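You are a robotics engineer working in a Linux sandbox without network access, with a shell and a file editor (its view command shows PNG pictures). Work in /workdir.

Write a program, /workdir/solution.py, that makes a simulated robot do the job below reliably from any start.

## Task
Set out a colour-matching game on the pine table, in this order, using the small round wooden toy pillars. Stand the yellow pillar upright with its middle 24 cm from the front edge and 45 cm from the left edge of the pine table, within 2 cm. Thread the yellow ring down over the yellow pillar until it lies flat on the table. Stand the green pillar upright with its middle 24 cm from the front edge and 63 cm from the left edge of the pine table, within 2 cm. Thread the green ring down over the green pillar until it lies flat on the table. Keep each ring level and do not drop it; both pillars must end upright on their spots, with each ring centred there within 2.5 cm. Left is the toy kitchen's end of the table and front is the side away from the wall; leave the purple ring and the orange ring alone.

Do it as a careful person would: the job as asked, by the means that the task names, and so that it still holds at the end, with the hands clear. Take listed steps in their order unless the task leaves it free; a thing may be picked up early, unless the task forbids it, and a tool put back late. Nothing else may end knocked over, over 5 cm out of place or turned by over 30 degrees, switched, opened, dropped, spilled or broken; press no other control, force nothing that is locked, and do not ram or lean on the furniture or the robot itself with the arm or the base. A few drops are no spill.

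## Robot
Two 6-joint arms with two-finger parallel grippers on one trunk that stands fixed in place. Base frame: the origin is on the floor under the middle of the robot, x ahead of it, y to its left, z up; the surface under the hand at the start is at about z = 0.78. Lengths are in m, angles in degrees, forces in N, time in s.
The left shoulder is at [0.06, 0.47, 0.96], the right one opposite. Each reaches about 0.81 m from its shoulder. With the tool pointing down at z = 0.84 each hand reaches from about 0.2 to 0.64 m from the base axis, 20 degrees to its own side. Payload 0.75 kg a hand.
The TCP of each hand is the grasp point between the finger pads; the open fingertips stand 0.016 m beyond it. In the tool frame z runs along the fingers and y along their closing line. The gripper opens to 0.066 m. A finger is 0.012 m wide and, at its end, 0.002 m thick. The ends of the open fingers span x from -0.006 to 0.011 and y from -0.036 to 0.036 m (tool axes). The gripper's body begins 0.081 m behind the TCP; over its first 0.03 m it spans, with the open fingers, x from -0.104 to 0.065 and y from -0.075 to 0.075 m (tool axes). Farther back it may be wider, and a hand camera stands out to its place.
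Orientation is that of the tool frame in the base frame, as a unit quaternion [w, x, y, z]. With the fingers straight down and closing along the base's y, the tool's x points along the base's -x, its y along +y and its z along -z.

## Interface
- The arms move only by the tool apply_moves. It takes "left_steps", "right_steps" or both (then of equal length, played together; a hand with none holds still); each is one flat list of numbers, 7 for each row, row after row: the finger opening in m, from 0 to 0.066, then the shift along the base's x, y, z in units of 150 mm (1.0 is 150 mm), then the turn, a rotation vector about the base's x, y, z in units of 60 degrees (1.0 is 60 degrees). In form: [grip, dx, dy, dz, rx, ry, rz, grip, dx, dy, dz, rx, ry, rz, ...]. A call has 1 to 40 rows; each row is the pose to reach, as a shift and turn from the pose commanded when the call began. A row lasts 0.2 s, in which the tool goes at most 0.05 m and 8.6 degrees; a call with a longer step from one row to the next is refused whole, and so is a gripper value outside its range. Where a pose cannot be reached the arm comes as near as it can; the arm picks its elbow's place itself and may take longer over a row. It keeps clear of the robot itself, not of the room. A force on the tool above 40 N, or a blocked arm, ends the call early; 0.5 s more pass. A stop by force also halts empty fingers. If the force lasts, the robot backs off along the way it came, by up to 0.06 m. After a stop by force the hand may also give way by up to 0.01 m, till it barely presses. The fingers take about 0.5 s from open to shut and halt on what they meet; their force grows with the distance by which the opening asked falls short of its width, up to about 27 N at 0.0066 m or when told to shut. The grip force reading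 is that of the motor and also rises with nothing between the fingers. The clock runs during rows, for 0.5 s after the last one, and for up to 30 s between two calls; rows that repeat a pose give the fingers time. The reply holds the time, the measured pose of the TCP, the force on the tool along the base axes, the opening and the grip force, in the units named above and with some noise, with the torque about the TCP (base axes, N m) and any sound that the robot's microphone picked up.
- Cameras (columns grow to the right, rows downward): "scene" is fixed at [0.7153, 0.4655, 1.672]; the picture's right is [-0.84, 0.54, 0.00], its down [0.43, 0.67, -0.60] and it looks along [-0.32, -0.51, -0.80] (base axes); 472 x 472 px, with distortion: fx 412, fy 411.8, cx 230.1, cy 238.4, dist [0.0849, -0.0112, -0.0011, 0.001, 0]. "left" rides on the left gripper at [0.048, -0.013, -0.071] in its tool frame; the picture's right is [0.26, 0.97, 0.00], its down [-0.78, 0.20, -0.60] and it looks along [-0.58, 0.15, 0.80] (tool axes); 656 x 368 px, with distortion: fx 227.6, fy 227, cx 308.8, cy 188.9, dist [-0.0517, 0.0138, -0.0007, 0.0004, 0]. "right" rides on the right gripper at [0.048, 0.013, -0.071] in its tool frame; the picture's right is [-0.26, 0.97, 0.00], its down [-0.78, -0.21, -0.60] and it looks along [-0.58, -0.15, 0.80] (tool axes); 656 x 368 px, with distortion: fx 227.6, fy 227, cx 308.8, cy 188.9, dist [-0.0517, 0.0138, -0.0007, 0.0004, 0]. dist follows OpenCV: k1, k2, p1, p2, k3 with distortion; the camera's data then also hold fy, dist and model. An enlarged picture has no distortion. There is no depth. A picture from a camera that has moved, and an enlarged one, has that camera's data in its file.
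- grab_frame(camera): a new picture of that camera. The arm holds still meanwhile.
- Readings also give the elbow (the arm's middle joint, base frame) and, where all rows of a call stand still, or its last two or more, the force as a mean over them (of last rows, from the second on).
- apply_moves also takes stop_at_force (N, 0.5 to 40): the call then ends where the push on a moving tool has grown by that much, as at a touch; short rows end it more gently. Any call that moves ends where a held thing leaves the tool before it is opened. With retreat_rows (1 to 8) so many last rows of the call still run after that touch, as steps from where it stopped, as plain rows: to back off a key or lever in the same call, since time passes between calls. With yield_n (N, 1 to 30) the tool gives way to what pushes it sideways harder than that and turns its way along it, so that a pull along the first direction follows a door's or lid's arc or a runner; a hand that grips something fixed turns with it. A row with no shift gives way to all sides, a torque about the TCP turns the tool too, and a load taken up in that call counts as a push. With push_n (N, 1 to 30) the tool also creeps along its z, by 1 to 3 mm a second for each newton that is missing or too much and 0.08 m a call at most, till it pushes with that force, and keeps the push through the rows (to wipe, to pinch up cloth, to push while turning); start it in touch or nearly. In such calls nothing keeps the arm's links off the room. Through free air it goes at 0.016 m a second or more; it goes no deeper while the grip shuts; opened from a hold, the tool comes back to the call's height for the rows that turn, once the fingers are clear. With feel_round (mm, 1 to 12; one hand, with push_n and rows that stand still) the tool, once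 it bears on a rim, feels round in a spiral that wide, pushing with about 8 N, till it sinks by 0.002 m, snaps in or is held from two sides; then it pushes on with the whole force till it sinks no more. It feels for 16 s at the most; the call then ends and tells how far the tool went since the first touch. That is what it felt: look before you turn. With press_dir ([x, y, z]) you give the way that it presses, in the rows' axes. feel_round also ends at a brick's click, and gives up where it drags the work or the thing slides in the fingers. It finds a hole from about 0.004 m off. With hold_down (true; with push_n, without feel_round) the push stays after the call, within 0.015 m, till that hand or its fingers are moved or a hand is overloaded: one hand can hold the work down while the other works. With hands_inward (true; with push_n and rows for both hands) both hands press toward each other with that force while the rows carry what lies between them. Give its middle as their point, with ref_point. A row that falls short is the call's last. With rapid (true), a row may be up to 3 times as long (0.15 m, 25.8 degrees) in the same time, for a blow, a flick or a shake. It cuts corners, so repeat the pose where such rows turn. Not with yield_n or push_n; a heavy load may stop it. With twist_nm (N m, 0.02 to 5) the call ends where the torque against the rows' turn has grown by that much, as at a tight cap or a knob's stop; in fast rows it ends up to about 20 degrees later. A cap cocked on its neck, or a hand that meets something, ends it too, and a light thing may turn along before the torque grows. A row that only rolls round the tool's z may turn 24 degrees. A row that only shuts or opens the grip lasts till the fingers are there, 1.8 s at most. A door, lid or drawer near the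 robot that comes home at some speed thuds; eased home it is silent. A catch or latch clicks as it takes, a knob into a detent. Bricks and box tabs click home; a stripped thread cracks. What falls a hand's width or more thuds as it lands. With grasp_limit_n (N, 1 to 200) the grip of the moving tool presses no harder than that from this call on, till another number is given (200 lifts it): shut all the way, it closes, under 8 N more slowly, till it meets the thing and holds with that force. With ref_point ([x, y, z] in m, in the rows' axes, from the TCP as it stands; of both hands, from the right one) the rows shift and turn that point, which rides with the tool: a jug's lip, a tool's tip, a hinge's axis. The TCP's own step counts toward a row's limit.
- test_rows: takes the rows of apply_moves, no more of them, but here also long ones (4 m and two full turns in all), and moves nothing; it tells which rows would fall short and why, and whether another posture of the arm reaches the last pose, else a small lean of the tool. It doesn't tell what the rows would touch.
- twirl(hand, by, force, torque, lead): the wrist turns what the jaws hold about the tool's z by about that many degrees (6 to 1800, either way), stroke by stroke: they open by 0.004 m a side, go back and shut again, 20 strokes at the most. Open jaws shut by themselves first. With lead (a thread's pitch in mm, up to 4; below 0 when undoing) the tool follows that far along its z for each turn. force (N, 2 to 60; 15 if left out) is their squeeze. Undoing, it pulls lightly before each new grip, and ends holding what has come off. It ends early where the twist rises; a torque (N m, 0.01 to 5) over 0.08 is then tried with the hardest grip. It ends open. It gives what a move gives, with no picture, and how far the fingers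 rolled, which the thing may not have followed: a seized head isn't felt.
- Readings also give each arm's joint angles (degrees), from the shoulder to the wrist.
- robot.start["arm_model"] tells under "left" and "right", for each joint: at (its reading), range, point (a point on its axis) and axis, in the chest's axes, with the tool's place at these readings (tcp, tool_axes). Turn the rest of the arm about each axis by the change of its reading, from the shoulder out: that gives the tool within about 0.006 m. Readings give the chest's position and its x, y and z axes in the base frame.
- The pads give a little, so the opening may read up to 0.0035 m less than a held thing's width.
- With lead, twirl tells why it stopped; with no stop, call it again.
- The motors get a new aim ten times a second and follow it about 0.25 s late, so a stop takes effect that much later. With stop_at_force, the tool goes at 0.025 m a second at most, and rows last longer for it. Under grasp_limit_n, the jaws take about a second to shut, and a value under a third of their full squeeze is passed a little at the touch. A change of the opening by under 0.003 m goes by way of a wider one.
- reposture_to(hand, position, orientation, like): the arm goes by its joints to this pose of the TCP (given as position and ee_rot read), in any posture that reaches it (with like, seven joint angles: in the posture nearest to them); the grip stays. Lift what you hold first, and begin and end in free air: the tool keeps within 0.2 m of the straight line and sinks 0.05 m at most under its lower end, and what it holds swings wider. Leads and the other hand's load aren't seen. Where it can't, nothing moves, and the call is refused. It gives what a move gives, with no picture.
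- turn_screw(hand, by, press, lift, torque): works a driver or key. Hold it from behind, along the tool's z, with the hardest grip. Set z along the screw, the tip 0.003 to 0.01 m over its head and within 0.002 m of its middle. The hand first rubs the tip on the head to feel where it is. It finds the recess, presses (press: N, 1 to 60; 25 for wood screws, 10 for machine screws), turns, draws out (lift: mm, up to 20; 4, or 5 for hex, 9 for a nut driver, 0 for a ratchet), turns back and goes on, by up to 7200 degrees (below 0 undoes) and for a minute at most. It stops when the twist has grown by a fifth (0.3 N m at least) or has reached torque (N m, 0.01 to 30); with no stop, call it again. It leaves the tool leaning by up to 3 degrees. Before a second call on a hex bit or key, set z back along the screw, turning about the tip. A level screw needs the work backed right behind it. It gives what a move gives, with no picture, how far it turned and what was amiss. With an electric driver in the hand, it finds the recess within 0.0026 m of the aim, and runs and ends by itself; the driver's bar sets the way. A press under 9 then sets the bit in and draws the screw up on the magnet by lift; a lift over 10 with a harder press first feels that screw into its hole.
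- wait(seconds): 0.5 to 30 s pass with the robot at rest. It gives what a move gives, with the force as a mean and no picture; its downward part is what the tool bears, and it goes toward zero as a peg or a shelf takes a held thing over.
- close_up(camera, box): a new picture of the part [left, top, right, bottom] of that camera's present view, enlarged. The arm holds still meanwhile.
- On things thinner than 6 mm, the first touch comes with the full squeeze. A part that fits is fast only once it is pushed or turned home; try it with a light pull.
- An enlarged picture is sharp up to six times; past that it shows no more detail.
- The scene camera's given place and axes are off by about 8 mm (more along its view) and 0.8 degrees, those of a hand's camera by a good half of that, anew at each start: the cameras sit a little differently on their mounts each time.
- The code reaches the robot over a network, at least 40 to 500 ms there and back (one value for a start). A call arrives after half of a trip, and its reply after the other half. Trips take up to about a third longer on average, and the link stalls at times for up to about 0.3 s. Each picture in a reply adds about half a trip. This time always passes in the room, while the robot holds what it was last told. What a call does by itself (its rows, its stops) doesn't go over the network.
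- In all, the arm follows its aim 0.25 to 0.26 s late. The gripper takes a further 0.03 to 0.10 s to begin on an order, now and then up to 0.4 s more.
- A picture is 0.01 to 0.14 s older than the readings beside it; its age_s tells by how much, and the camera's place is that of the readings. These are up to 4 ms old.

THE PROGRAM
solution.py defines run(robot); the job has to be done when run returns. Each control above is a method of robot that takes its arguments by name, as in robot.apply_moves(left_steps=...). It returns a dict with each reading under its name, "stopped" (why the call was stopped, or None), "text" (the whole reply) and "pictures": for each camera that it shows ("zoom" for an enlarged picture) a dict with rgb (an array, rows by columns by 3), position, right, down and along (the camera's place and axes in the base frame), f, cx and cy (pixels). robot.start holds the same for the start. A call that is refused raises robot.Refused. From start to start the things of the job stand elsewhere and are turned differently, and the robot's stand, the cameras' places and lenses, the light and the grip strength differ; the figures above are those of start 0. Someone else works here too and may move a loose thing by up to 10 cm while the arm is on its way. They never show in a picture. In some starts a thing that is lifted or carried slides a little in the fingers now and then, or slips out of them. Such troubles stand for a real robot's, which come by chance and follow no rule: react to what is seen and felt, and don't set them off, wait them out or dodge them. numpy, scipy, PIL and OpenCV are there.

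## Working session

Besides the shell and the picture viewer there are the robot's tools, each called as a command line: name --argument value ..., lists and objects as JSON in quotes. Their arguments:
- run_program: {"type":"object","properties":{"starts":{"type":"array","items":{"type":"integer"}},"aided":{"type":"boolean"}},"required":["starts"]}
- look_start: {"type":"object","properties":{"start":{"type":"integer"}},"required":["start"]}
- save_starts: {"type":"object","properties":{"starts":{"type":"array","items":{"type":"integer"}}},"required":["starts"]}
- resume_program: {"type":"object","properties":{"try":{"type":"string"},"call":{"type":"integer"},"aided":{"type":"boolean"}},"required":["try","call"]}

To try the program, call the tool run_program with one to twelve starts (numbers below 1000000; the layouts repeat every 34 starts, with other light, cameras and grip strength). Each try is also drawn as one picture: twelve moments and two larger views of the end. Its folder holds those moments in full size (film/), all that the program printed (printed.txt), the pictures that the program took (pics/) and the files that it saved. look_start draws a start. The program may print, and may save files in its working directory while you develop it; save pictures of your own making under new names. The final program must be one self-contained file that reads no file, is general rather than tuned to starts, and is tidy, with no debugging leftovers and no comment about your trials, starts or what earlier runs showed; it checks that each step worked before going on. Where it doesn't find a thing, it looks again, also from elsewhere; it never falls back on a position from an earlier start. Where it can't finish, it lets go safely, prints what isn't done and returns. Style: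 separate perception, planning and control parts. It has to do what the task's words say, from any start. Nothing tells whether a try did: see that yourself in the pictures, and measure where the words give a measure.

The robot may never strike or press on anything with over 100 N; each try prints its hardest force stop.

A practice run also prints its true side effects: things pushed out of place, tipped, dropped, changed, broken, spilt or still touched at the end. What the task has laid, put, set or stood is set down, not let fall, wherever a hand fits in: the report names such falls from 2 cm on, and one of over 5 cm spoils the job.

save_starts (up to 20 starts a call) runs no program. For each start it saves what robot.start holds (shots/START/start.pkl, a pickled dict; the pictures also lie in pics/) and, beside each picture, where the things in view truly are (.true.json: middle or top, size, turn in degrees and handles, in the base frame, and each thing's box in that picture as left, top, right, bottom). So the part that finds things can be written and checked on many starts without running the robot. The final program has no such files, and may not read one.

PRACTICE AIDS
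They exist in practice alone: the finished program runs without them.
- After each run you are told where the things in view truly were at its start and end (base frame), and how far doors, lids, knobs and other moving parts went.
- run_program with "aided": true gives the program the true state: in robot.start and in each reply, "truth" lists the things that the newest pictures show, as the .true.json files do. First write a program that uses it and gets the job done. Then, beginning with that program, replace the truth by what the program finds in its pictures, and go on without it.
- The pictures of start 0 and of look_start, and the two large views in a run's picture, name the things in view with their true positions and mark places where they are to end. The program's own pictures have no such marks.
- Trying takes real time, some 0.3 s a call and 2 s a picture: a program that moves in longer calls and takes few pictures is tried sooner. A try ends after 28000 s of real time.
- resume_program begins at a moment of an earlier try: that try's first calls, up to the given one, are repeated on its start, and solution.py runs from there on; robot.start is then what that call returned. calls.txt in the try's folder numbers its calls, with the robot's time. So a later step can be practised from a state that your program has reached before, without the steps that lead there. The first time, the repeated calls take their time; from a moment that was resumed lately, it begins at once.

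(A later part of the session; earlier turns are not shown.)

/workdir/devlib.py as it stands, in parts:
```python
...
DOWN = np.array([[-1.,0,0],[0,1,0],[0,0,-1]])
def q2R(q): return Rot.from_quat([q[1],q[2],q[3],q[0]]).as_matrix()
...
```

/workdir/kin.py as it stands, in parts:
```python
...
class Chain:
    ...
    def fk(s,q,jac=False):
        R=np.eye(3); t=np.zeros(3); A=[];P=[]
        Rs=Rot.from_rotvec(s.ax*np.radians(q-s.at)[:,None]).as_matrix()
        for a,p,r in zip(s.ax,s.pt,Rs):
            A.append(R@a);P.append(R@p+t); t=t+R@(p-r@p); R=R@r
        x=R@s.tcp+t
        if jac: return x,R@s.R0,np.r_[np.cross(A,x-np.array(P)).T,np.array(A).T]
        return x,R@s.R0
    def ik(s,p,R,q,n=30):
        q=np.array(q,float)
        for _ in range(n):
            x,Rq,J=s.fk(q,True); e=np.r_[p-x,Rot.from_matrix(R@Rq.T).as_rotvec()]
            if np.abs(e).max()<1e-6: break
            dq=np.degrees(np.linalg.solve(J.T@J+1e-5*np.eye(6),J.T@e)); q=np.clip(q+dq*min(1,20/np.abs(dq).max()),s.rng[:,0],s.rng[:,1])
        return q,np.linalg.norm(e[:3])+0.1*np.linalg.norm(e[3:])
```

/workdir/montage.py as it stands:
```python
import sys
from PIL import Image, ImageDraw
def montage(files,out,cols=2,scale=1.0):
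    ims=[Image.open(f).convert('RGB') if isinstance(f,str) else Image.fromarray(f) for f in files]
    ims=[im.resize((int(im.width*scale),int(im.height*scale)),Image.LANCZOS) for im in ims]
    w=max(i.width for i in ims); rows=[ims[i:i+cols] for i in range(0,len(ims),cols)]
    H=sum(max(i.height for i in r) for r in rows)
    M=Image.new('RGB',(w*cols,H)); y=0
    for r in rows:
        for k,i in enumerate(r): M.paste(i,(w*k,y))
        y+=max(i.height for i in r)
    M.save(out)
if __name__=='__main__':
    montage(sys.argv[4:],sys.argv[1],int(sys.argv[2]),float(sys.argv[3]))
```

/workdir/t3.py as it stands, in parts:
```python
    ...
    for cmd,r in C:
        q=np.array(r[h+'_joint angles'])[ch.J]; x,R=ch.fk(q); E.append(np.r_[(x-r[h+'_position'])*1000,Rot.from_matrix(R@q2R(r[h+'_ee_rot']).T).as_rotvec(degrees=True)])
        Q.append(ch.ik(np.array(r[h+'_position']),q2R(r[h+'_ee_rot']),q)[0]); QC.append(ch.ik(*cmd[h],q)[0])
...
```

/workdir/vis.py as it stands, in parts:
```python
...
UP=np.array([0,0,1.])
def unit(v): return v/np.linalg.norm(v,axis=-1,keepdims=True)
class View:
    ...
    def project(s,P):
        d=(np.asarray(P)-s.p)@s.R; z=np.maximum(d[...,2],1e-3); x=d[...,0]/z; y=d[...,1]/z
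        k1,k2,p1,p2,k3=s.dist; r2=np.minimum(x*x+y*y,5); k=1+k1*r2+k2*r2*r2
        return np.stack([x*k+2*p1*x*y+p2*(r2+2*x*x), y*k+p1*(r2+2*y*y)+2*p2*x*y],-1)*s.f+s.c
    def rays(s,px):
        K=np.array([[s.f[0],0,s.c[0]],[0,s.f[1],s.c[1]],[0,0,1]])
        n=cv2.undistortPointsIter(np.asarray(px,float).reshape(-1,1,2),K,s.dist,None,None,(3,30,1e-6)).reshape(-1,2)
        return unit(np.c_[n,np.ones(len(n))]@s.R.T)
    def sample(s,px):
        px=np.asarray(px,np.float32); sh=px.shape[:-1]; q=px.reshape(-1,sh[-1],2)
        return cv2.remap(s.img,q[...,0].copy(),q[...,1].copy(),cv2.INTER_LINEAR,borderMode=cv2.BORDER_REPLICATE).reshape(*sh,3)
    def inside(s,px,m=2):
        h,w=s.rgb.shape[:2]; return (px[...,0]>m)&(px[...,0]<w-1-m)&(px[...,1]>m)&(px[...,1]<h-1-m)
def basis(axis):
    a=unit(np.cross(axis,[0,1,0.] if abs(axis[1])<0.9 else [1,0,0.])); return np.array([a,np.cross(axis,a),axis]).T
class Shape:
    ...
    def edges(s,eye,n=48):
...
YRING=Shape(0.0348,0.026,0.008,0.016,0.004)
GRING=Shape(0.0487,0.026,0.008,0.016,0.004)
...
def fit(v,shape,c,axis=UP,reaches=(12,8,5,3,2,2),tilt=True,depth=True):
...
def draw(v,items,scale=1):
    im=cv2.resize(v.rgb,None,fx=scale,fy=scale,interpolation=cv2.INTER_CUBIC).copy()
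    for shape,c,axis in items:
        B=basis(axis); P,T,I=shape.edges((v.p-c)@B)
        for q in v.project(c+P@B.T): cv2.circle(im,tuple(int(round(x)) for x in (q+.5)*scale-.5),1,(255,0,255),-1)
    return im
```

View /workdir/view/m.png

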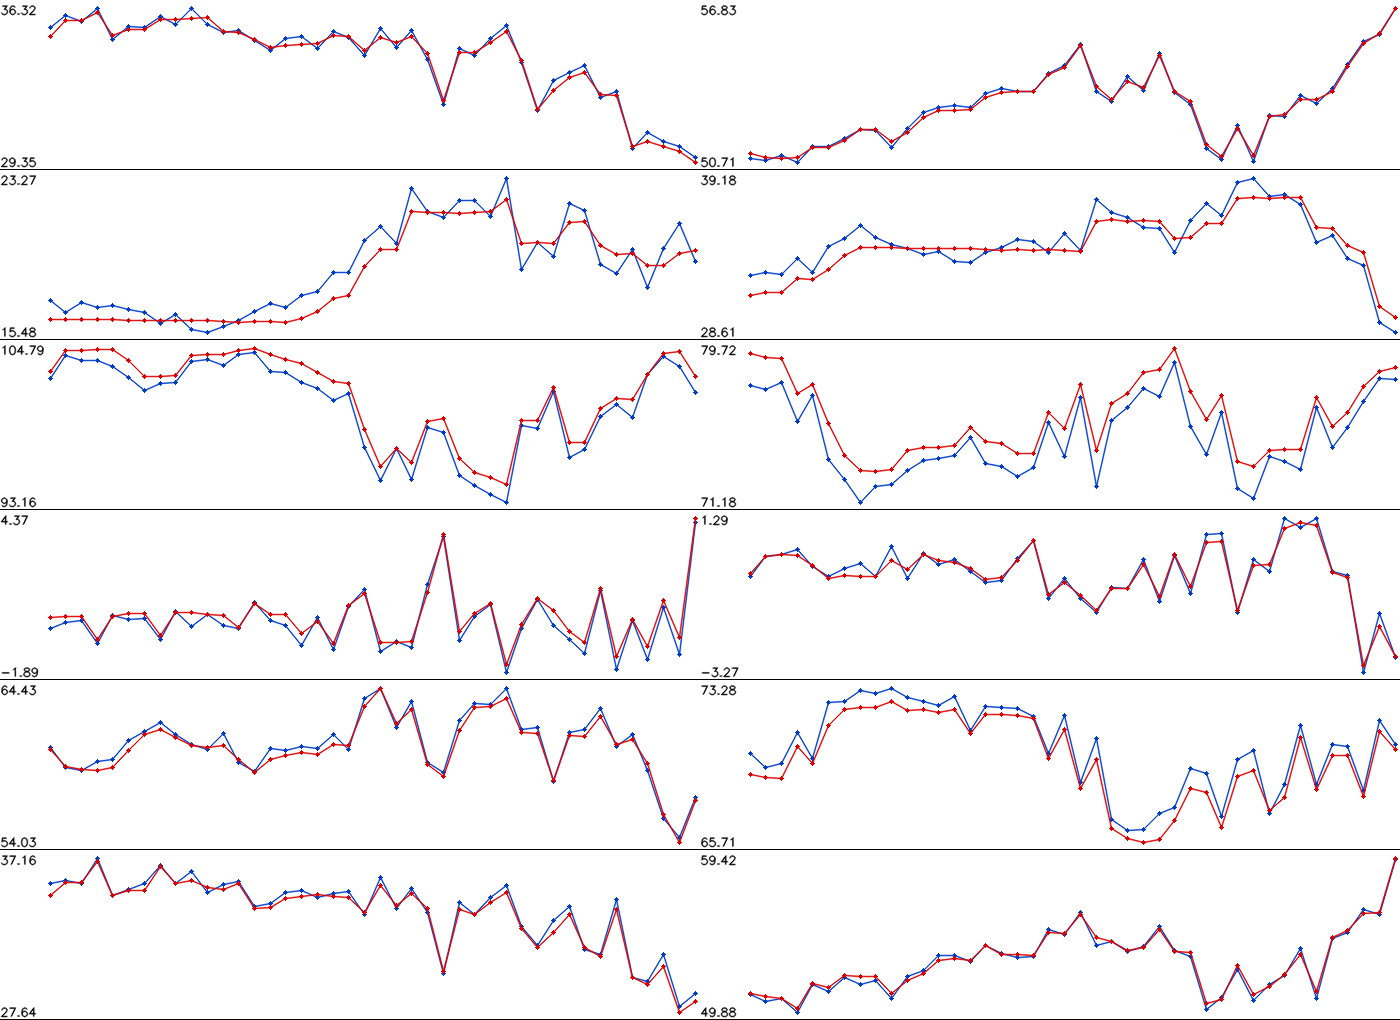

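```bash
cd /workdir; cat > t4.py <<'EOF'
from vis import *
from devlib import q2R
import pickle
np.set_printoptions(suppress=True,linewidth=160)
L=pickle.load(open('runs/005_start0/log.pkl','rb'))
for h,sh,big in (('left',YRING,0),('right',GRING,1)):
    off=np.array([[-2,-2,-2],[10,-5,-5]][big])*1e-3; a=UP
    for i,(tag,r) in enumerate(L):
        if 'left_position' in r: last=r
        if i>28 and tag=='pic '+h:
            T=[t for t in r['truth'] if t['name']=='stacking ring' and abs(t['size'][0]-[.07,.098][big])<1e-3]
            if not T: continue
            c0=np.array(T[0]['centre']); v=View(r['pictures'][h])
            c,a,e,n=fit(v,sh,c0+off,UP,reaches=(6,4,3,2,2))
            R=q2R(last[h+'_ee_rot']); p=np.array(last[h+'_position'])
            print(h,i,np.round((c-c0)*1000,1),np.round(a[:2]*57.3,1),round(e,2),n,np.round((v.p-p)@R*1000,1))
EOF
python3 t4.py
cat > t5.py <<'EOF'
from vis import *
from devlib import q2R
from montage import montage
import pickle
np.set_printoptions(suppress=True,linewidth=160)
L=pickle.load(open('runs/005_start0/log.pkl','rb'))
def intool(i,h,key):
    j=i
    while 'left_position' not in L[j][1]: j-=1
    r=L[j][1]; v=View(L[i][1]['pictures'][key]); R=q2R(r[h+'_ee_rot'])
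    v.p=np.array([0.048,-0.013 if h=='left' else 0.013,-0.071]); v.R=R.T@v.R; return v,r[h+'_width']
# g: xa, xb, slope a, slope b, thickness, outer slope, inset, pad slope
def segs(g,w,n=12,D=0.03):
    out=[]; t=np.linspace(0.08,0.92,n)[:,None]
    for s in (1,-1):
        y=w/2-g[6]
        A=np.array([g[0],s*y,.016]);B=np.array([g[1],s*y,.016]);Ao=A+[0,s*g[4],0];Bo=B+[0,s*g[4],0]
        A2=A+[-g[2]*D,s*g[7]*D,-D];B2=B+[g[3]*D,s*g[7]*D,-D];Ao2=Ao+[-g[2]*D,s*g[5]*D,-D];Bo2=Bo+[g[3]*D,s*g[5]*D,-D]
        for a,b in ((A,B),(A,A2),(B,B2),(Bo,Bo2),(B,Bo)): out.append((a+(b-a)*t,np.tile(unit(b-a),(n,1))))
    return np.concatenate([o[0] for o in out]),np.concatenate([o[1] for o in out])
D=[(0,)+intool(i,'right','zoom') for i in (4,9,14)]+[(1,)+intool(i,'left','zoom') for i in (6,11,16)]
x=np.r_[-.0047,.0047,.15,.5,.0013,.3,.001,0.0, .003,-.002,-.003, -.004,0,0]
def meas(v,P,T,reach):
    u=v.project(P); t=unit(v.project(P+1e-4*T)-u); n=np.c_[-t[:,1],t[:,0]]
    o=np.arange(-reach-1,reach+1.01,.5); col=v.sample(u[:,None]+n[:,None]*o[:,None]); g=np.linalg.norm(col[:,4:]-col[:,:-4],axis=-1); o=o[2:-2]
    k=g.argmax(1); ok=(g.max(1)>40)&v.inside(u,reach)&(k>0)&(k<len(o)-1)
    return ok,u+n*o[k][:,None],n
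for reach in (25,15,8,4,3):
    M=[meas(v,segs(x,w)[0]-x[8+3*k:11+3*k],segs(x,w)[1],reach) for k,v,w in D]
    x0=x.copy()
    def res(x):
        return np.concatenate([(((v.project(segs(x,w)[0]-x[8+3*k:11+3*k])-u)*n).sum(1))[ok] for (k,v,w),(ok,u,n) in zip(D,M)]+[[(x[0]+x[1])*1e5],(x-x0)[[2,3,5,7]]*3])
    o=least_squares(res,x,loss='cauchy',f_scale=reach/4,x_scale=[1e-3,1e-3,.1,.1,1e-3,.1,1e-3,.1]+[1e-3]*6); x=o.x
    print(np.round(x*1000,2),np.median(abs(o.fun)),len(o.fun))
ims=[]
for k,v,w in D:
    im=v.rgb.copy()
    for q in v.project(segs(x,w)[0]-x[8+3*k:11+3*k]): cv2.circle(im,tuple(int(round(a)) for a in q),1,(255,0,255),-1)
    ims.append(im)
montage([ims[i] for i in (0,3,2,5)],'view/m.png',2)
EOF
python3 t5.py
```

```text
left 33 [-2.7 -2.6 -1.8] [2.3 1.8] 0.23 218 [ 48.5 -12.4 -71.6]
left 39 [-3.  -3.  -1.7] [2.4 1.8] 0.2 217 [ 48.6 -12.6 -71.5]
left 45 [-2.7 -2.8 -1.9] [2.3 1.6] 0.21 212 [ 48.5 -12.6 -71.3]
left 51 [-2.5 -2.9 -1.4] [2.4 1.7] 0.22 217 [ 48.2 -12.5 -71.7]
left 57 [-2.9 -3.  -1.6] [2.4 1.8] 0.25 219 [ 48.6 -12.4 -71.2]
left 63 [-3.1 -3.5 -1.2] [2.5 1.6] 0.24 201 [ 48.6 -12.6 -71.3]
left 69 [-3.3 -3.6 -0.9] [2.5 1.7] 0.21 192 [ 48.5 -12.3 -71.4]
left 75 [-2.1 -3.7 -1. ] [2.4 1.8] 0.24 188 [ 48.9 -12.6 -71.5]
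left 81 [-1.8 -3.4 -1.1] [2.4 1.6] 0.24 204 [ 48.4 -12.7 -71.5]
left 87 [-0.3 -3.3 -1. ] [2.2 1.5] 0.23 193 [ 48.5 -12.7 -71.5]
left 93 [-0.1 -3.5 -1.1] [2.2 1.4] 0.25 172 [ 48.7 -12.6 -71.3]
left 99 [-1.3 -3.6 -0.7] [2.3 1.5] 0.24 197 [ 48.5 -12.6 -71.6]
left 105 [-1.5 -0.6 -2.8] [2.2 1.3] 0.18 198 [ 48.6 -12.3 -71.5]
left 111 [-2.5 -3.2 -1.5] [2.3 1.8] 0.21 204 [ 48.8 -12.6 -71.2]
left 117 [-3.2 -3.8 -0.9] [2.4 1.6] 0.22 206 [ 48.8 -12.8 -71.5]
right 34 [10.2 -4.7 -4.8] [0.9 1.3] 0.16 184 [ 47.8  12.7 -70.1]
right 40 [10.  -4.8 -4.7] [0.9 1.4] 0.19 183 [ 47.7  12.9 -69.9]
right 46 [ 9.9 -5.3 -4.5] [0.9 1.2] 0.18 180 [ 47.7  12.6 -70.3]
right 52 [11.3 -3.4 -4.6] [0.7 1.2] 0.24 149 [ 47.7  12.8 -70.2]
right 58 [11.5 -3.5 -4.3] [0.9 1.2] 0.24 156 [ 47.8  12.7 -70.4]
right 64 [11.7 -2.5 -4.1] [0.4 1.3] 0.23 140 [ 47.7  13.  -70.4]
right 70 [11.6 -3.  -4.9] [0.9 1.2] 0.29 165 [ 48.1  12.9 -70.1]
right 76 [11.6 -2.3 -3.6] [0.3 1. ] 0.22 108 [ 47.8  12.6 -70.4]
right 82 [11.3 -2.9 -4.6] [0.8 1.3] 0.24 161 [ 47.7  12.8 -70.4]
right 88 [12.1 -3.4 -4.2] [0.9 1.2] 0.2 157 [ 47.5  12.9 -70.4]
right 94 [10.7 -5.1 -4.8] [1.1 1.4] 0.19 177 [ 47.7  12.6 -70.3]
right 100 [11.2 -2.5 -3.3] [-0.4  1.6] 0.24 80 [ 47.7  13.  -70.3]
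right 106 [10.8 -1.7 -3.5] [0.3 1.3] 0.19 73 [ 47.7  12.8 -70.6]
right 112 [10.9 -3.  -4.2] [0.2 1.2] 0.2 119 [ 47.7  12.9 -70.1]
right 118 [11.8 -2.9 -5.8] [1.3 1.2] 0.28 157 [ 47.7  12.7 -70.6]
[  -4.96    4.96  294.73  450.37   -3.29 1050.17    0.12   67.78    5.51   -1.49   -4.88   -1.65    0.31   -2.77] 1.086848979153074 543
[   -5.05     5.05   389.61   396.48    16.92 -4664.74     0.1    105.65     5.39    -1.47    -5.05    -1.89     0.34    -2.85] 1.0508249467309672 440
[   -4.97     4.97   383.92   390.1    -41.11 -4680.89     0.07   102.61     5.49    -1.45    -5.19    -1.78     0.36    -2.87] 0.9944532008618772 422
[   -5.05     5.05   383.97   372.42   -10.31 -4680.74     0.05   101.4      5.39    -1.42    -5.55    -1.71     0.33    -2.88] 0.6551477974966976 357
[   -5.06     5.06   397.22   365.98    -0.83 -4729.11     0.05   107.48     5.43    -1.4     -5.7     -1.65     0.31    -2.98] 0.5101661218146598 335
```

View /workdir/view/m.png

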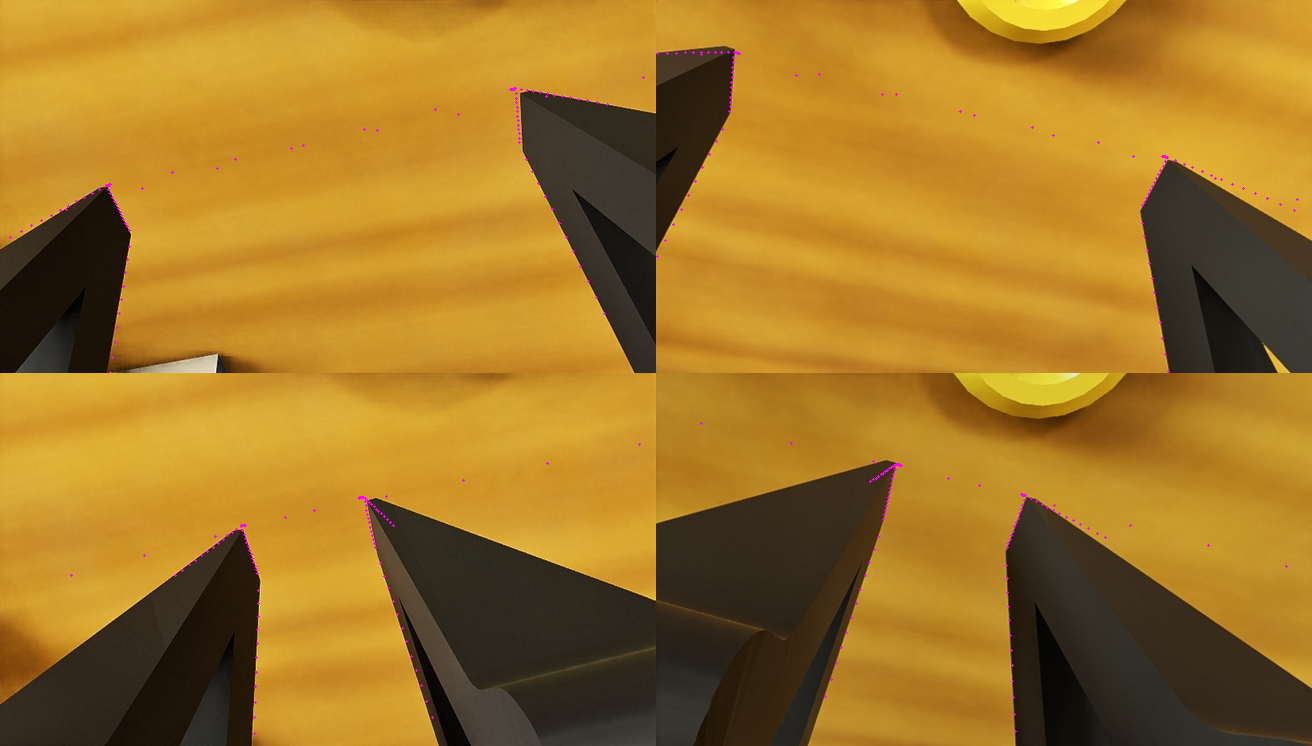

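```bash
cd /workdir; python3 - <<'EOF'
s=open('t5.py').read()
s=s.replace("for reach in (25,15,8,4,3):","""pts={0:[(130,235),(106,187),(523,151),(520,93)],2:[(260,579-373),(242,528-373),(378,553-373),(366,500-373)],3:[(731-656,111),(734-656,49),(1141-656,211),(1170-656,160)],5:[(884-656,517-373),(896-656,464-373),(1006-656,550-373),(1027-656,496-373)]}
def r0(y):
    out=[]
    for i,u in pts.items():
        k,v,w=D[i]; Y=w/2-y[1]; P=np.array([[-y[0],-Y,.016],[y[0],-Y,.016],[-y[0],Y,.016],[y[0],Y,.016]])
        out.append((v.project(P-y[2+3*k:5+3*k])-u).ravel())
    return np.concatenate(out)
o=least_squares(r0,np.r_[.005,0,np.zeros(6)],x_scale=1e-3); print(o.x*1000,o.fun.round(1))
x[0],x[1],x[6]=-o.x[0],o.x[0],o.x[1]; x[8:]=o.x[2:]; x[2],x[3],x[7],x[5]=.35,.4,.08,.35
for reach in (10,6,4,3,2):""").replace("(x-x0)[[2,3,5,7]]*3]","(x-x0)[[2,3,5,7]]*30,[(x[4]-.0014)*3e3]]")
open('t5.py','w').write(s)
EOF
python3 t5.py
```

```text
[ 4.86869097  0.07044221  5.33746475 -1.68288148 -4.53239922 -2.13383711  0.20722123 -2.58691353] [ 0.4  0.8  0.4  2.1  0.3 -3.  -0.7 -1.4 -0.1  0.2  0.1  1.4 -0.3 -0.1 -0.1  0.2 -1.6  2.2 -0.1  2.1  1.3 -3.4 -1.  -3.2 -0.6  4.   0.8 -0.7  1.2 -0.6  0.2
 -0.9]
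[  -4.98    4.98  381.32  390.87    1.37 -212.26    0.11  102.19    5.46   -1.47   -4.94   -1.85    0.36   -2.79] 1.1537946922220492 588
[  -4.95    4.95  388.21  390.25    1.65 -197.85    0.08  103.36    5.49   -1.44   -5.12   -1.77    0.35   -2.86] 1.1188733912558355 580
[  -4.94    4.94  388.36  394.37    1.74 -195.27    0.07  103.49    5.57   -1.44   -5.27   -1.67    0.32   -2.9 ] 0.9297854450890626 535
[  -4.9     4.9   398.86  393.5     1.83 -186.23    0.06  106.51    5.61   -1.44   -5.44   -1.63    0.31   -2.97] 0.7541924284652636 489
[  -4.91    4.91  423.72  391.61    1.84 -179.95    0.04  115.29    5.73   -1.45   -5.57   -1.55    0.27   -3.08] 0.4202623041491681 389
```

View /workdir/view/m.png

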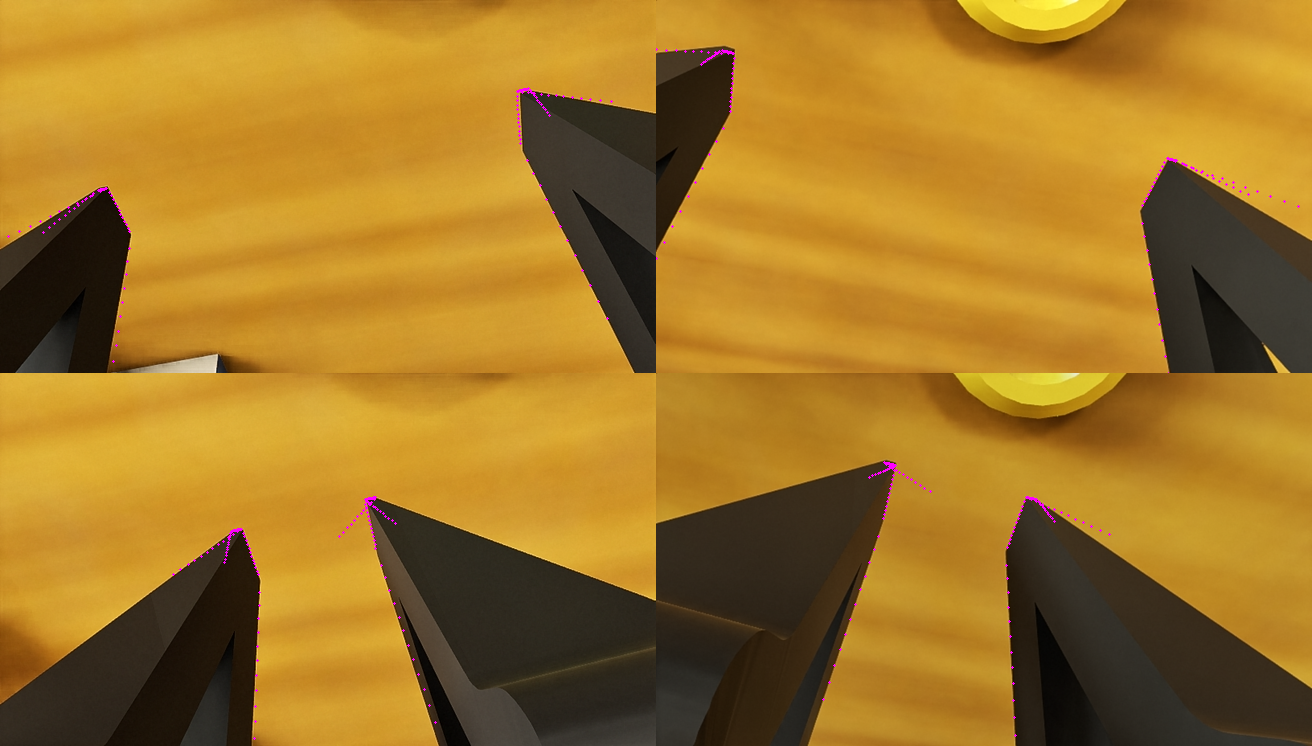

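```bash
cd /workdir; cat > t6.py <<'EOF'
from vis import *
from devlib import q2R
from montage import montage
import pickle
np.set_printoptions(suppress=True,linewidth=160)
L=pickle.load(open('runs/005_start0/log.pkl','rb'))
def intool(i,h,key):
    j=i
    while 'left_position' not in L[j][1]: j-=1
    r=L[j][1]; v=View(L[i][1]['pictures'][key]); R=q2R(r[h+'_ee_rot'])
    v.p=np.array([0.048,-0.013 if h=='left' else 0.013,-0.071]); v.R=R.T@v.R; return v,r[h+'_width']
# g: half width, slope x-, slope x+, thickness, outer slope, inset, pad slope, dx between fingers
def segs(g,w,n=12):
    out=[]; t=np.linspace(0.1,0.9,n)[:,None]
    for s in (1,-1):
        y=w/2-g[5]; sh=s*g[7]
        A=np.array([-g[0]+sh,s*y,.016]);B=np.array([g[0]+sh,s*y,.016]);Bo=B+[0,s*g[3],0]
        A2=A+np.array([-g[1],s*g[6],-1])*.025;Bo2=Bo+np.array([g[2],s*g[4],-1])*.025
        for a,b in ((A,B),(A,A2),(Bo,Bo2)): out.append((a+(b-a)*t,np.tile(unit(b-a),(n,1))))
    return np.concatenate([o[0] for o in out]),np.concatenate([o[1] for o in out])
D=[(0,)+intool(i,'right','zoom') for i in (4,9,14)]+[(1,)+intool(i,'left','zoom') for i in (6,11,16)]
x=np.r_[.0049,.38,.25,.0014,.37,0,.1,0, .0053,-.0016,-.0046,0,0,0, -.002,0.0002,-.0026,0,0,0]
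def tf(P,x,k):
    y=x[8+6*k:14+6*k]; tip=np.array([0,0,.016]); return Rot.from_rotvec(y[3:]).apply(P-tip)+tip-y[:3]
def meas(v,P,T,reach):
    u=v.project(P); t=unit(v.project(P+1e-4*T)-u); n=np.c_[-t[:,1],t[:,0]]
    o=np.arange(-reach-1,reach+1.01,.5); col=v.sample(u[:,None]+n[:,None]*o[:,None]); g=np.linalg.norm(col[:,4:]-col[:,:-4],axis=-1); o=o[2:-2]
    k=g.argmax(1); ok=(g.max(1)>40)&v.inside(u,reach)&(k>0)&(k<len(o)-1)
    return ok,u+n*o[k][:,None],n
x0=x.copy()
for reach in (20,10,6,4,3,3):
    M=[meas(v,tf(segs(x,w)[0],x,k),segs(x,w)[1],reach) for k,v,w in D]
    def res(x):
        return np.concatenate([(((v.project(tf(segs(x,w)[0],x,k))-u)*n).sum(1))[ok] for (k,v,w),(ok,u,n) in zip(D,M)]+[(x-x0)[[1,2,4,6]]*10,(x-x0)[[0,3]]*3e3,x[[11,12,13,17,18,19]]*100])
    o=least_squares(res,x,loss='soft_l1',f_scale=reach/4,x_scale=[1e-3,.1,.1,1e-3,.1,1e-3,.1,1e-3]+([1e-3]*3+[.01]*3)*2); x=o.x
    print(np.round(x*1000,2),np.median(abs(o.fun)).round(2),len(o.fun))
ims=[]
for k,v,w in D:
    im=v.rgb.copy()
    for q in v.project(tf(segs(x,w)[0],x,k)): cv2.circle(im,tuple(int(round(a)) for a in q),1,(255,0,255),-1)
    ims.append(im)
montage([ims[i] for i in (0,3,2,5)],'view/m.png',2)
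EOF
python3 t6.py
```

```text
[  4.98 355.85 197.58   1.69 449.04   0.11  98.32   0.01   5.54  -1.57  -4.86  -8.18  -5.97   5.77  -1.82   0.27  -2.89  -7.06   4.79   7.92] 0.36 422
[  5.03 345.44 190.51   1.61 460.61   0.1   96.49   0.01   5.58  -1.57  -4.91  -7.21  -6.26   6.58  -1.77   0.27  -2.96  -7.83   5.87   7.71] 0.43 426
[  5.   346.36 194.     1.6  452.75   0.1   95.29  -0.01   5.55  -1.57  -4.93  -6.72  -6.32   6.41  -1.81   0.27  -2.95  -7.38   5.93   7.68] 0.46 430
[  5.02 347.23 190.37   1.59 459.4    0.1   95.86  -0.01   5.56  -1.58  -4.9   -6.99  -7.95   6.5   -1.82   0.27  -2.93  -7.03   6.09   7.83] 0.46 431
[  4.99 349.59 192.95   1.66 453.56   0.1   96.25   0.     5.56  -1.58  -4.91  -6.88  -7.21   6.86  -1.82   0.27  -2.92  -6.84   5.23   8.06] 0.45 431
[  5.01 348.09 193.09   1.62 453.02   0.1   96.55  -0.     5.56  -1.58  -4.91  -6.4   -6.82   7.14  -1.81   0.27  -2.93  -7.2    5.83   7.91] 0.46 431
```

View /workdir/view/m.png

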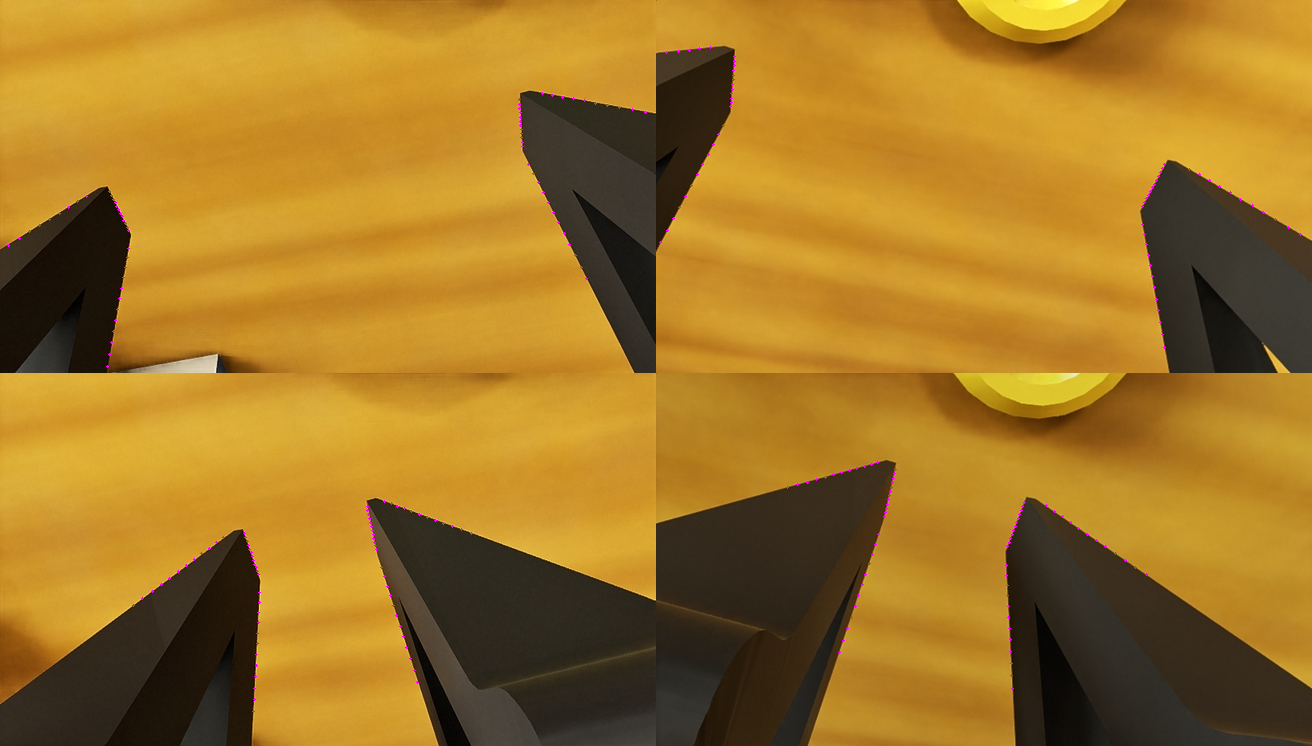

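```bash
cd /workdir; cat > lab.py <<'EOF'
import numpy as np, pickle, cv2
from vis import *
from kin import Chain
from devlib import q2R, rx, ry, rz, DOWN
np.set_printoptions(suppress=True,linewidth=170,precision=4)
TIP=np.array([0,0,.016]); TABLE=0.78
def rv(v): return Rot.from_rotvec(v).as_matrix()
def logR(R): return Rot.from_matrix(R).as_rotvec()
def between(a,b):
    c=np.cross(a,b); n=np.linalg.norm(c); return rv(c/n*np.arctan2(n,a@b)) if n>1e-9 else np.eye(3)
def finger_outline(w,n=12):
    out=[]; t=np.linspace(0.1,0.9,n)[:,None]
    for s in (1,-1):
        A=np.array([-.005,s*(w/2-1e-4),.016]);B=A+[.01,0,0];Bo=B+[0,s*.0016,0]
        for a,b in ((A,B),(A,A+np.array([-.348,s*.096,-1])*.025),(Bo,Bo+np.array([.193,s*.453,-1])*.025)): out.append((a+(b-a)*t,np.tile(unit(b-a),(n,1))))
    return np.concatenate([o[0] for o in out]),np.concatenate([o[1] for o in out])
def best_shift(v,u,nrm,span,sig=1.5):
    g=cv2.GaussianBlur(v.img,(0,0),sig); gx=cv2.Sobel(g,-1,1,0)/8; gy=cv2.Sobel(g,-1,0,1)/8
    pad=span+2; maps=[]
    for k in range(8):
        a=k*np.pi/8; along=np.linalg.norm(gx*np.cos(a)+gy*np.sin(a),axis=-1); across=np.linalg.norm(gy*np.cos(a)-gx*np.sin(a),axis=-1)
        maps.append(np.pad(np.maximum(along-across,0)/(np.hypot(along,across)+3),pad))
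    ok=v.inside(u); k=np.round(np.arctan2(nrm[:,1],nrm[:,0])/(np.pi/8)).astype(int)%8; q=np.round(u).astype(int)+pad
    S=sum(maps[kk][y-span:y+span+1,x-span:x+span+1] for kk,(x,y) in zip(k[ok],q[ok]))/max(1,len(u))
    iy,ix=np.unravel_index(S.argmax(),S.shape); return np.array([ix-span,iy-span]),S.max()
def search(v,shape,c,axis=UP,span=0.025):
    best=None
    for dd in (0,-.006,.006,-.012,.012):
        cc=c+unit(c-v.p)*dd; B=basis(axis); P,T,I=shape.edges((v.p-cc)@B); W=cc+P@B.T; u=v.project(W); t=unit(v.project(W+1e-4*T@B.T)-u)
        dist=np.linalg.norm(cc-v.p); sh,sc=best_shift(v,u,np.c_[-t[:,1],t[:,0]],int(span/dist*v.f[0]))
        if best is None or sc>best[0]: best=(sc,v.p+v.rays([v.project(cc)+sh])[0]*dist)
    return best[1]
class Arm:
    def __init__(s,lab,h):
        s.lab,s.h=lab,h; st=lab.r.start; s.ch=Chain(st,h); s.cmd=s.read(); s.qc=s.q(); s.g=0.066
        s.hw=np.array([.22,1.15,.65,.25,.4,.28]); s.bias=np.array([0,-.2,1,0,-.4,0.]); s.E=np.eye(3); s.t=np.zeros(3)
        v=View(st['pictures'][h]); p,R=s.read(); s.mp=(v.p-p)@R; s.mR=R.T@v.R
    def get(s,k): return s.lab.last[s.h+'_'+k]
    def read(s): return np.array(s.get('position')),q2R(s.get('ee_rot'))
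    def q(s): return s.ch.ik(*s.read(),np.array(s.get('joint angles'))[s.ch.J])[0]
    def pose(s): p,R=s.read(); return p+s.t+s.E@R@TIP,s.E@R      # between the fingertips
    def view(s,box=None):
        r=s.lab.note(s.lab.r.close_up(camera=s.h,box=box) if box else s.lab.r.grab_frame(camera=s.h),'pic '+s.h)
        v=View(list(r['pictures'].values())[0]); s.place(v); return v
    def place(s,v): p,R=s.pose(); v.p=p+R@(s.mp-TIP); v.R=R@s.mR
    def calibrate(s):
        v=s.view([200,100,440,235]); P,T=finger_outline(s.get('width')); v.p,v.R=s.mp,s.mR
        u=v.project(P); t=unit(v.project(P+1e-4*T)-u); best=None
        for dd in np.arange(-.012,.0121,.004):
            ax=unit(TIP-v.p); u=v.project(P+ax*dd); sh,sc=best_shift(v,u,np.c_[-t[:,1],t[:,0]],80,3)
            if best is None or sc>best[0]: best=(sc,v.p+v.rays([v.project(TIP)+sh])[0]*(np.linalg.norm(TIP-v.p)+dd)-TIP)
        x=np.r_[best[1],0,0,0]
        def tf(x): return (P-TIP)@rv(x[3:]).T+TIP+x[:3]
        for reach in (14,8,4,3):
            u=v.project(tf(x)); n=np.c_[-t[:,1],t[:,0]]
            o=np.arange(-reach-1,reach+1.01,.5); col=v.sample(u[:,None]+n[:,None]*o[:,None]); g=np.linalg.norm(col[:,4:]-col[:,:-4],axis=-1); o=o[2:-2]
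            k=g.argmax(1); ok=(g.max(1)>25)&v.inside(u,reach)&(k>0)&(k<len(o)-1); m=u+n*o[k][:,None]
            o=least_squares(lambda x:np.r_[((v.project(tf(x))-m)*n).sum(1)[ok],x[3:]*200],x,loss='soft_l1',f_scale=reach/4,x_scale=[1e-3]*3+[.01]*3); x=o.x
        Q=rv(x[3:]); s.mp=Q.T@(s.mp-TIP-x[:3])+TIP; s.mR=Q.T@s.mR
        print(s.h,'mount',x*1000,np.median(abs(o.fun)),ok.sum())
    def plan(s,poses):
        q=s.q(); qd=q; out=[]; qc=s.qc; dirs=np.zeros(6)
        for p,R in poses:
            qd,e=s.ch.ik(p-R@TIP-s.t,s.E.T@R,qd)
            if e>1e-3: print('IK fails',e,qd)
            d=qd-q; mv=np.abs(d)>0.04; qc=np.where(mv,qd+np.sign(d)*s.hw-s.bias,np.where(dirs!=0,qc,q-s.bias)); dirs=np.where(mv,np.sign(d),dirs); q=np.where(mv,qd,q)
            out.append(s.ch.fk(qc))
        return out,qc,dirs
    def line(s,p,R,step,turn=5.5,n=None):
        p0,R0=s.pose(); w=logR(R@R0.T); n=n or max(1,int(np.ceil(np.linalg.norm(p-p0)/step)),int(np.ceil(np.degrees(np.linalg.norm(w))/turn)))
        return [(p0+(p-p0)*k/n,rv(w*k/n)@R0) for k in range(1,n+1)]
    def go(s,p=None,R=None,g=None,step=0.025,hold=1,learn=True,say=True,**kw):
        p0,R0=s.pose(); p=p0 if p is None else np.array(p,float); R=R0 if R is None else R
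        return s.lab.run({s:(s.line(p,R,step),g)},hold,learn,say,**kw)
    def settle(s,p,R,tol=0.0006,tries=3,**kw):
        for k in range(tries):
            s.go(p,R,**kw)
            if np.linalg.norm(s.pose()[0]-p)<tol: break
    def sight(s,shape,c,span=0.025,flat=True,axis=UP):
        v=s.view(); c=search(v,shape,np.array(c,float),axis,span) if span else c
        c,a,e,n=fit(v,shape,c,axis,reaches=(5,4,3,2,2)); s.lab.keep(draw(v,[(shape,c,a)]))
        if flat:
            loc=(c-v.p)@v.R; s.E=between(a,UP)@s.E; s.place(v); c=v.p+v.R@loc; dz=TABLE+shape.H/2-c[2]; s.t[2]+=dz; c[2]+=dz
        print(f'  sight {c} axis {np.degrees(a[:2]).round(1)} e {e:.2f} n {n} E {np.degrees(logR(s.E)).round(1)} t {s.t*1000}')
        return c,a
class Lab:
    def __init__(s,robot):
        s.r=robot; s.last=robot.start; s.log=[]; s.truth=robot.start.get('truth'); s.n=0; s.arms={h:Arm(s,h) for h in ('left','right')}; s.moves=[]
    def keep(s,im): s.n+=1; cv2.imwrite(f'dbg{s.n:02d}.png',im[...,::-1])
    def note(s,rep,tag):
        if 'left_position' in rep: s.last=rep
        if rep.get('truth'): s.truth=rep['truth']
        s.log.append((tag,rep)); return rep
    def run(s,jobs,hold=1,learn=True,say=True,**kw):
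        args={}; info={}
        for a,(poses,g) in jobs.items():
            a.g=a.g if g is None else g; cmds,qc,dirs=a.plan(poses); cmds+=[cmds[-1]]*hold; p0,R0=a.cmd
            args[a.h+'_steps']=[float(x) for p,R in cmds for x in np.r_[a.g,(p-p0)/.15,np.degrees(logR(R@R0.T))/60]]; info[a]=(cmds[-1],qc,dirs,a.q())
        rep=s.note(s.r.apply_moves(**args,**kw),'move')
        for a,(cmd,qc,dirs,q0) in info.items():
            a.cmd,a.qc=cmd,qc; q=a.q(); s.moves.append((a.h,q0,qc,dirs,q,learn))
            if rep['stopped']: print('STOPPED',rep['stopped']); a.cmd=a.read()
            elif learn:
                inn=q-(qc-dirs*a.hw+a.bias); moved=(dirs!=0)&((q-q0)*dirs>0.08)|((dirs!=0)&(inn*dirs<0))
                a.bias+=np.where(moved,0.7*inn,0); a.hw=np.maximum(0.05,a.hw-np.where(moved,0.15*inn*dirs,0))
            p,R=a.pose(); P,RR=jobs[a][0][-1]
            if say: print(f"t={rep['time_s']:.1f} {a.h} to {P} err {np.round((p-P)*1000,1)} rot {np.degrees(logR(R@RR.T)).round(1)} w {a.get('width')} gf {a.get('grasp_force')} F {a.get('contact_force')} q {q.round(0)}")
        return rep
    def true(s,name,size=None,near=None):
        T=[t for t in s.truth if t['name']==name and (size is None or abs(t['size'][0]-size)<2e-3)]
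        if near is not None: T.sort(key=lambda t:np.linalg.norm(np.array(t['centre'])-near))
        return T[0] if T else None
    def save(s): pickle.dump([('start',s.r.start)]+s.log,open('log.pkl','wb')); pickle.dump(s.moves,open('moves.pkl','wb'))
def heading(d): return np.array([np.cos(np.radians(d)),np.sin(np.radians(d)),0])
def pinch_R(u,tau,sign):
    t=np.radians(tau); z=-(np.sin(t)*u+np.cos(t)*UP); y=sign*(np.cos(t)*u-np.sin(t)*UP); return np.array([np.cross(y,z),y,z]).T
EOF
cat > solution.py <<'EOF'
import sys
sys.path.insert(0,'/workdir')
from lab import *
def report(L,size,tag):
    t=L.true('stacking ring',size); print('   TRUE',tag,t and (t['centre'],t['tilt'],t['yaw']))
def side_pinch(L,a,sh,size,u,sign,tau,low,force=200):
    print('=== pinch',a.h,size,tau,low)
    c=np.array(L.true('stacking ring',size)['centre']); R=pinch_R(u,tau,sign); t=np.radians(tau)
    w=(0.026-low[1])/np.sin(t); mid=np.array([size/2-low[0]-w/2*np.cos(t),(0.026+low[1])/2])
    def tgt(c): return c+u*mid[0]+UP*(mid[1]-0.013)
    g=w+0.006
    a.go(tgt(c)-R[:,2]*0.03+UP*0.03,R,g)
    c,_=a.sight(sh,c); a.settle(tgt(c)+u*0.022+UP*0.012,R,tries=2)
    c,_=a.sight(sh,c,0.012); a.settle(tgt(c)+u*0.012+UP*0.002,R,tries=2)
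    c,_=a.sight(sh,c,0.012); a.settle(tgt(c)+UP*0.001,R,step=0.004,learn=False,tries=2)
    c,_=a.sight(sh,c,0,flat=False); report(L,size,'before')
    a.go(g=0.0,hold=5,learn=False,grasp_limit_n=force); c,ax=a.sight(sh,c,0.006,flat=False); report(L,size,'closed')
    p=a.pose()[0]; a.go(p+UP*0.03,R,step=0.008,hold=2); c2,ax=a.sight(sh,c+a.pose()[0]-p,0.008,flat=False); report(L,size,'lifted')
    L.note(L.r.wait(seconds=10),'wait'); c2,ax=a.sight(sh,c2,0.008,flat=False); report(L,size,'waited')
    a.go(p,R,step=0.008); a.go(g=g+0.004,hold=3,learn=False); a.go(p+u*0.025+UP*0.01,R); a.go(p+u*0.03+UP*0.06,R); a.view(); report(L,size,'down')
def run(robot):
    L=Lab(robot); l,r=L.arms['left'],L.arms['right']
    try:
        l.go([0.35,0.3,1.0],DOWN); r.go([0.36,-0.12,0.93],DOWN)
        l.calibrate(); r.calibrate()
        u=heading(-30)
        r.go([0.42,-0.12,0.92],pinch_R(u,30,-1 ))
        side_pinch(L,r,GRING,0.098,u,-1,55,(0.0045,0.0035))
        side_pinch(L,r,GRING,0.098,u,-1,48,(0.005,0.003))
    finally: L.save()
EOF
python3 - <<'EOF'
from lab import *
d=pickle.load(open('shots/0/start.pkl','rb')); ch=Chain(d,'right')
for hd in (-30,-60,-90,-120,-150,180,150):
  for sign in (1,-1):
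    u=heading(hd); q=ch.at; R=pinch_R(u,55,sign); w=logR(R@DOWN.T)
    for k in np.linspace(0,1,20): q,e=ch.ik(np.array([.368,-.092,.95-.14*k])+u*.05,rv(w*k)@DOWN,q)
    print(hd,sign,q.round(0),round(e,4),R[:,0].round(1))
EOF
```

```text
-30 1 [ 29.  61.  54.  45.  98. 141.] 0.0 [0.5 0.9 0. ]
-30 -1 [ 29.  61.  54.  45.  98. -39.] 0.0 [-0.5 -0.9  0. ]
-60 1 [ 25.  43.  93.  61.  69. 138.] 0.0 [ 0.9  0.5 -0. ]
-60 -1 [ 25.  43.  93.  61.  69. -42.] 0.0 [-0.9 -0.5  0. ]
-90 1 [ 28.  31. 120.  95.  46. 126.] 0.0 [1. 0. 0.]
-90 -1 [ 28.  31. 120.  95.  47. -54.] 0.0 [-1. -0.  0.]
-120 1 [  44.   25.  139. -175.   39.   97.] 0.1041 [ 0.9 -0.5  0. ]
-120 -1 [ 44.  25. 136. 157.  37. -81.] 0.0 [-0.9  0.5  0. ]
-150 1 [  66.   26.  132. -130.   39.   70.] 0.0 [ 0.5 -0.9  0. ]
-150 -1 [  66.   26.  132. -130.   39.  175.] 0.1306 [-0.5  0.9  0. ]
180 1 [ 76.  35. 111. -79.  54.  47.] 0.0 [-0. -1.  0.]
180 -1 [ 76.  35. 111. -79.  54. 175.] 0.0918 [0. 1. 0.]
150 1 [ 76.  49.  79. -53.  79.  40.] 0.0 [-0.5 -0.9  0. ]
150 -1 [ 76.  49.  80. -53.  79. 175.] 0.0787 [0.5 0.9 0. ]
```

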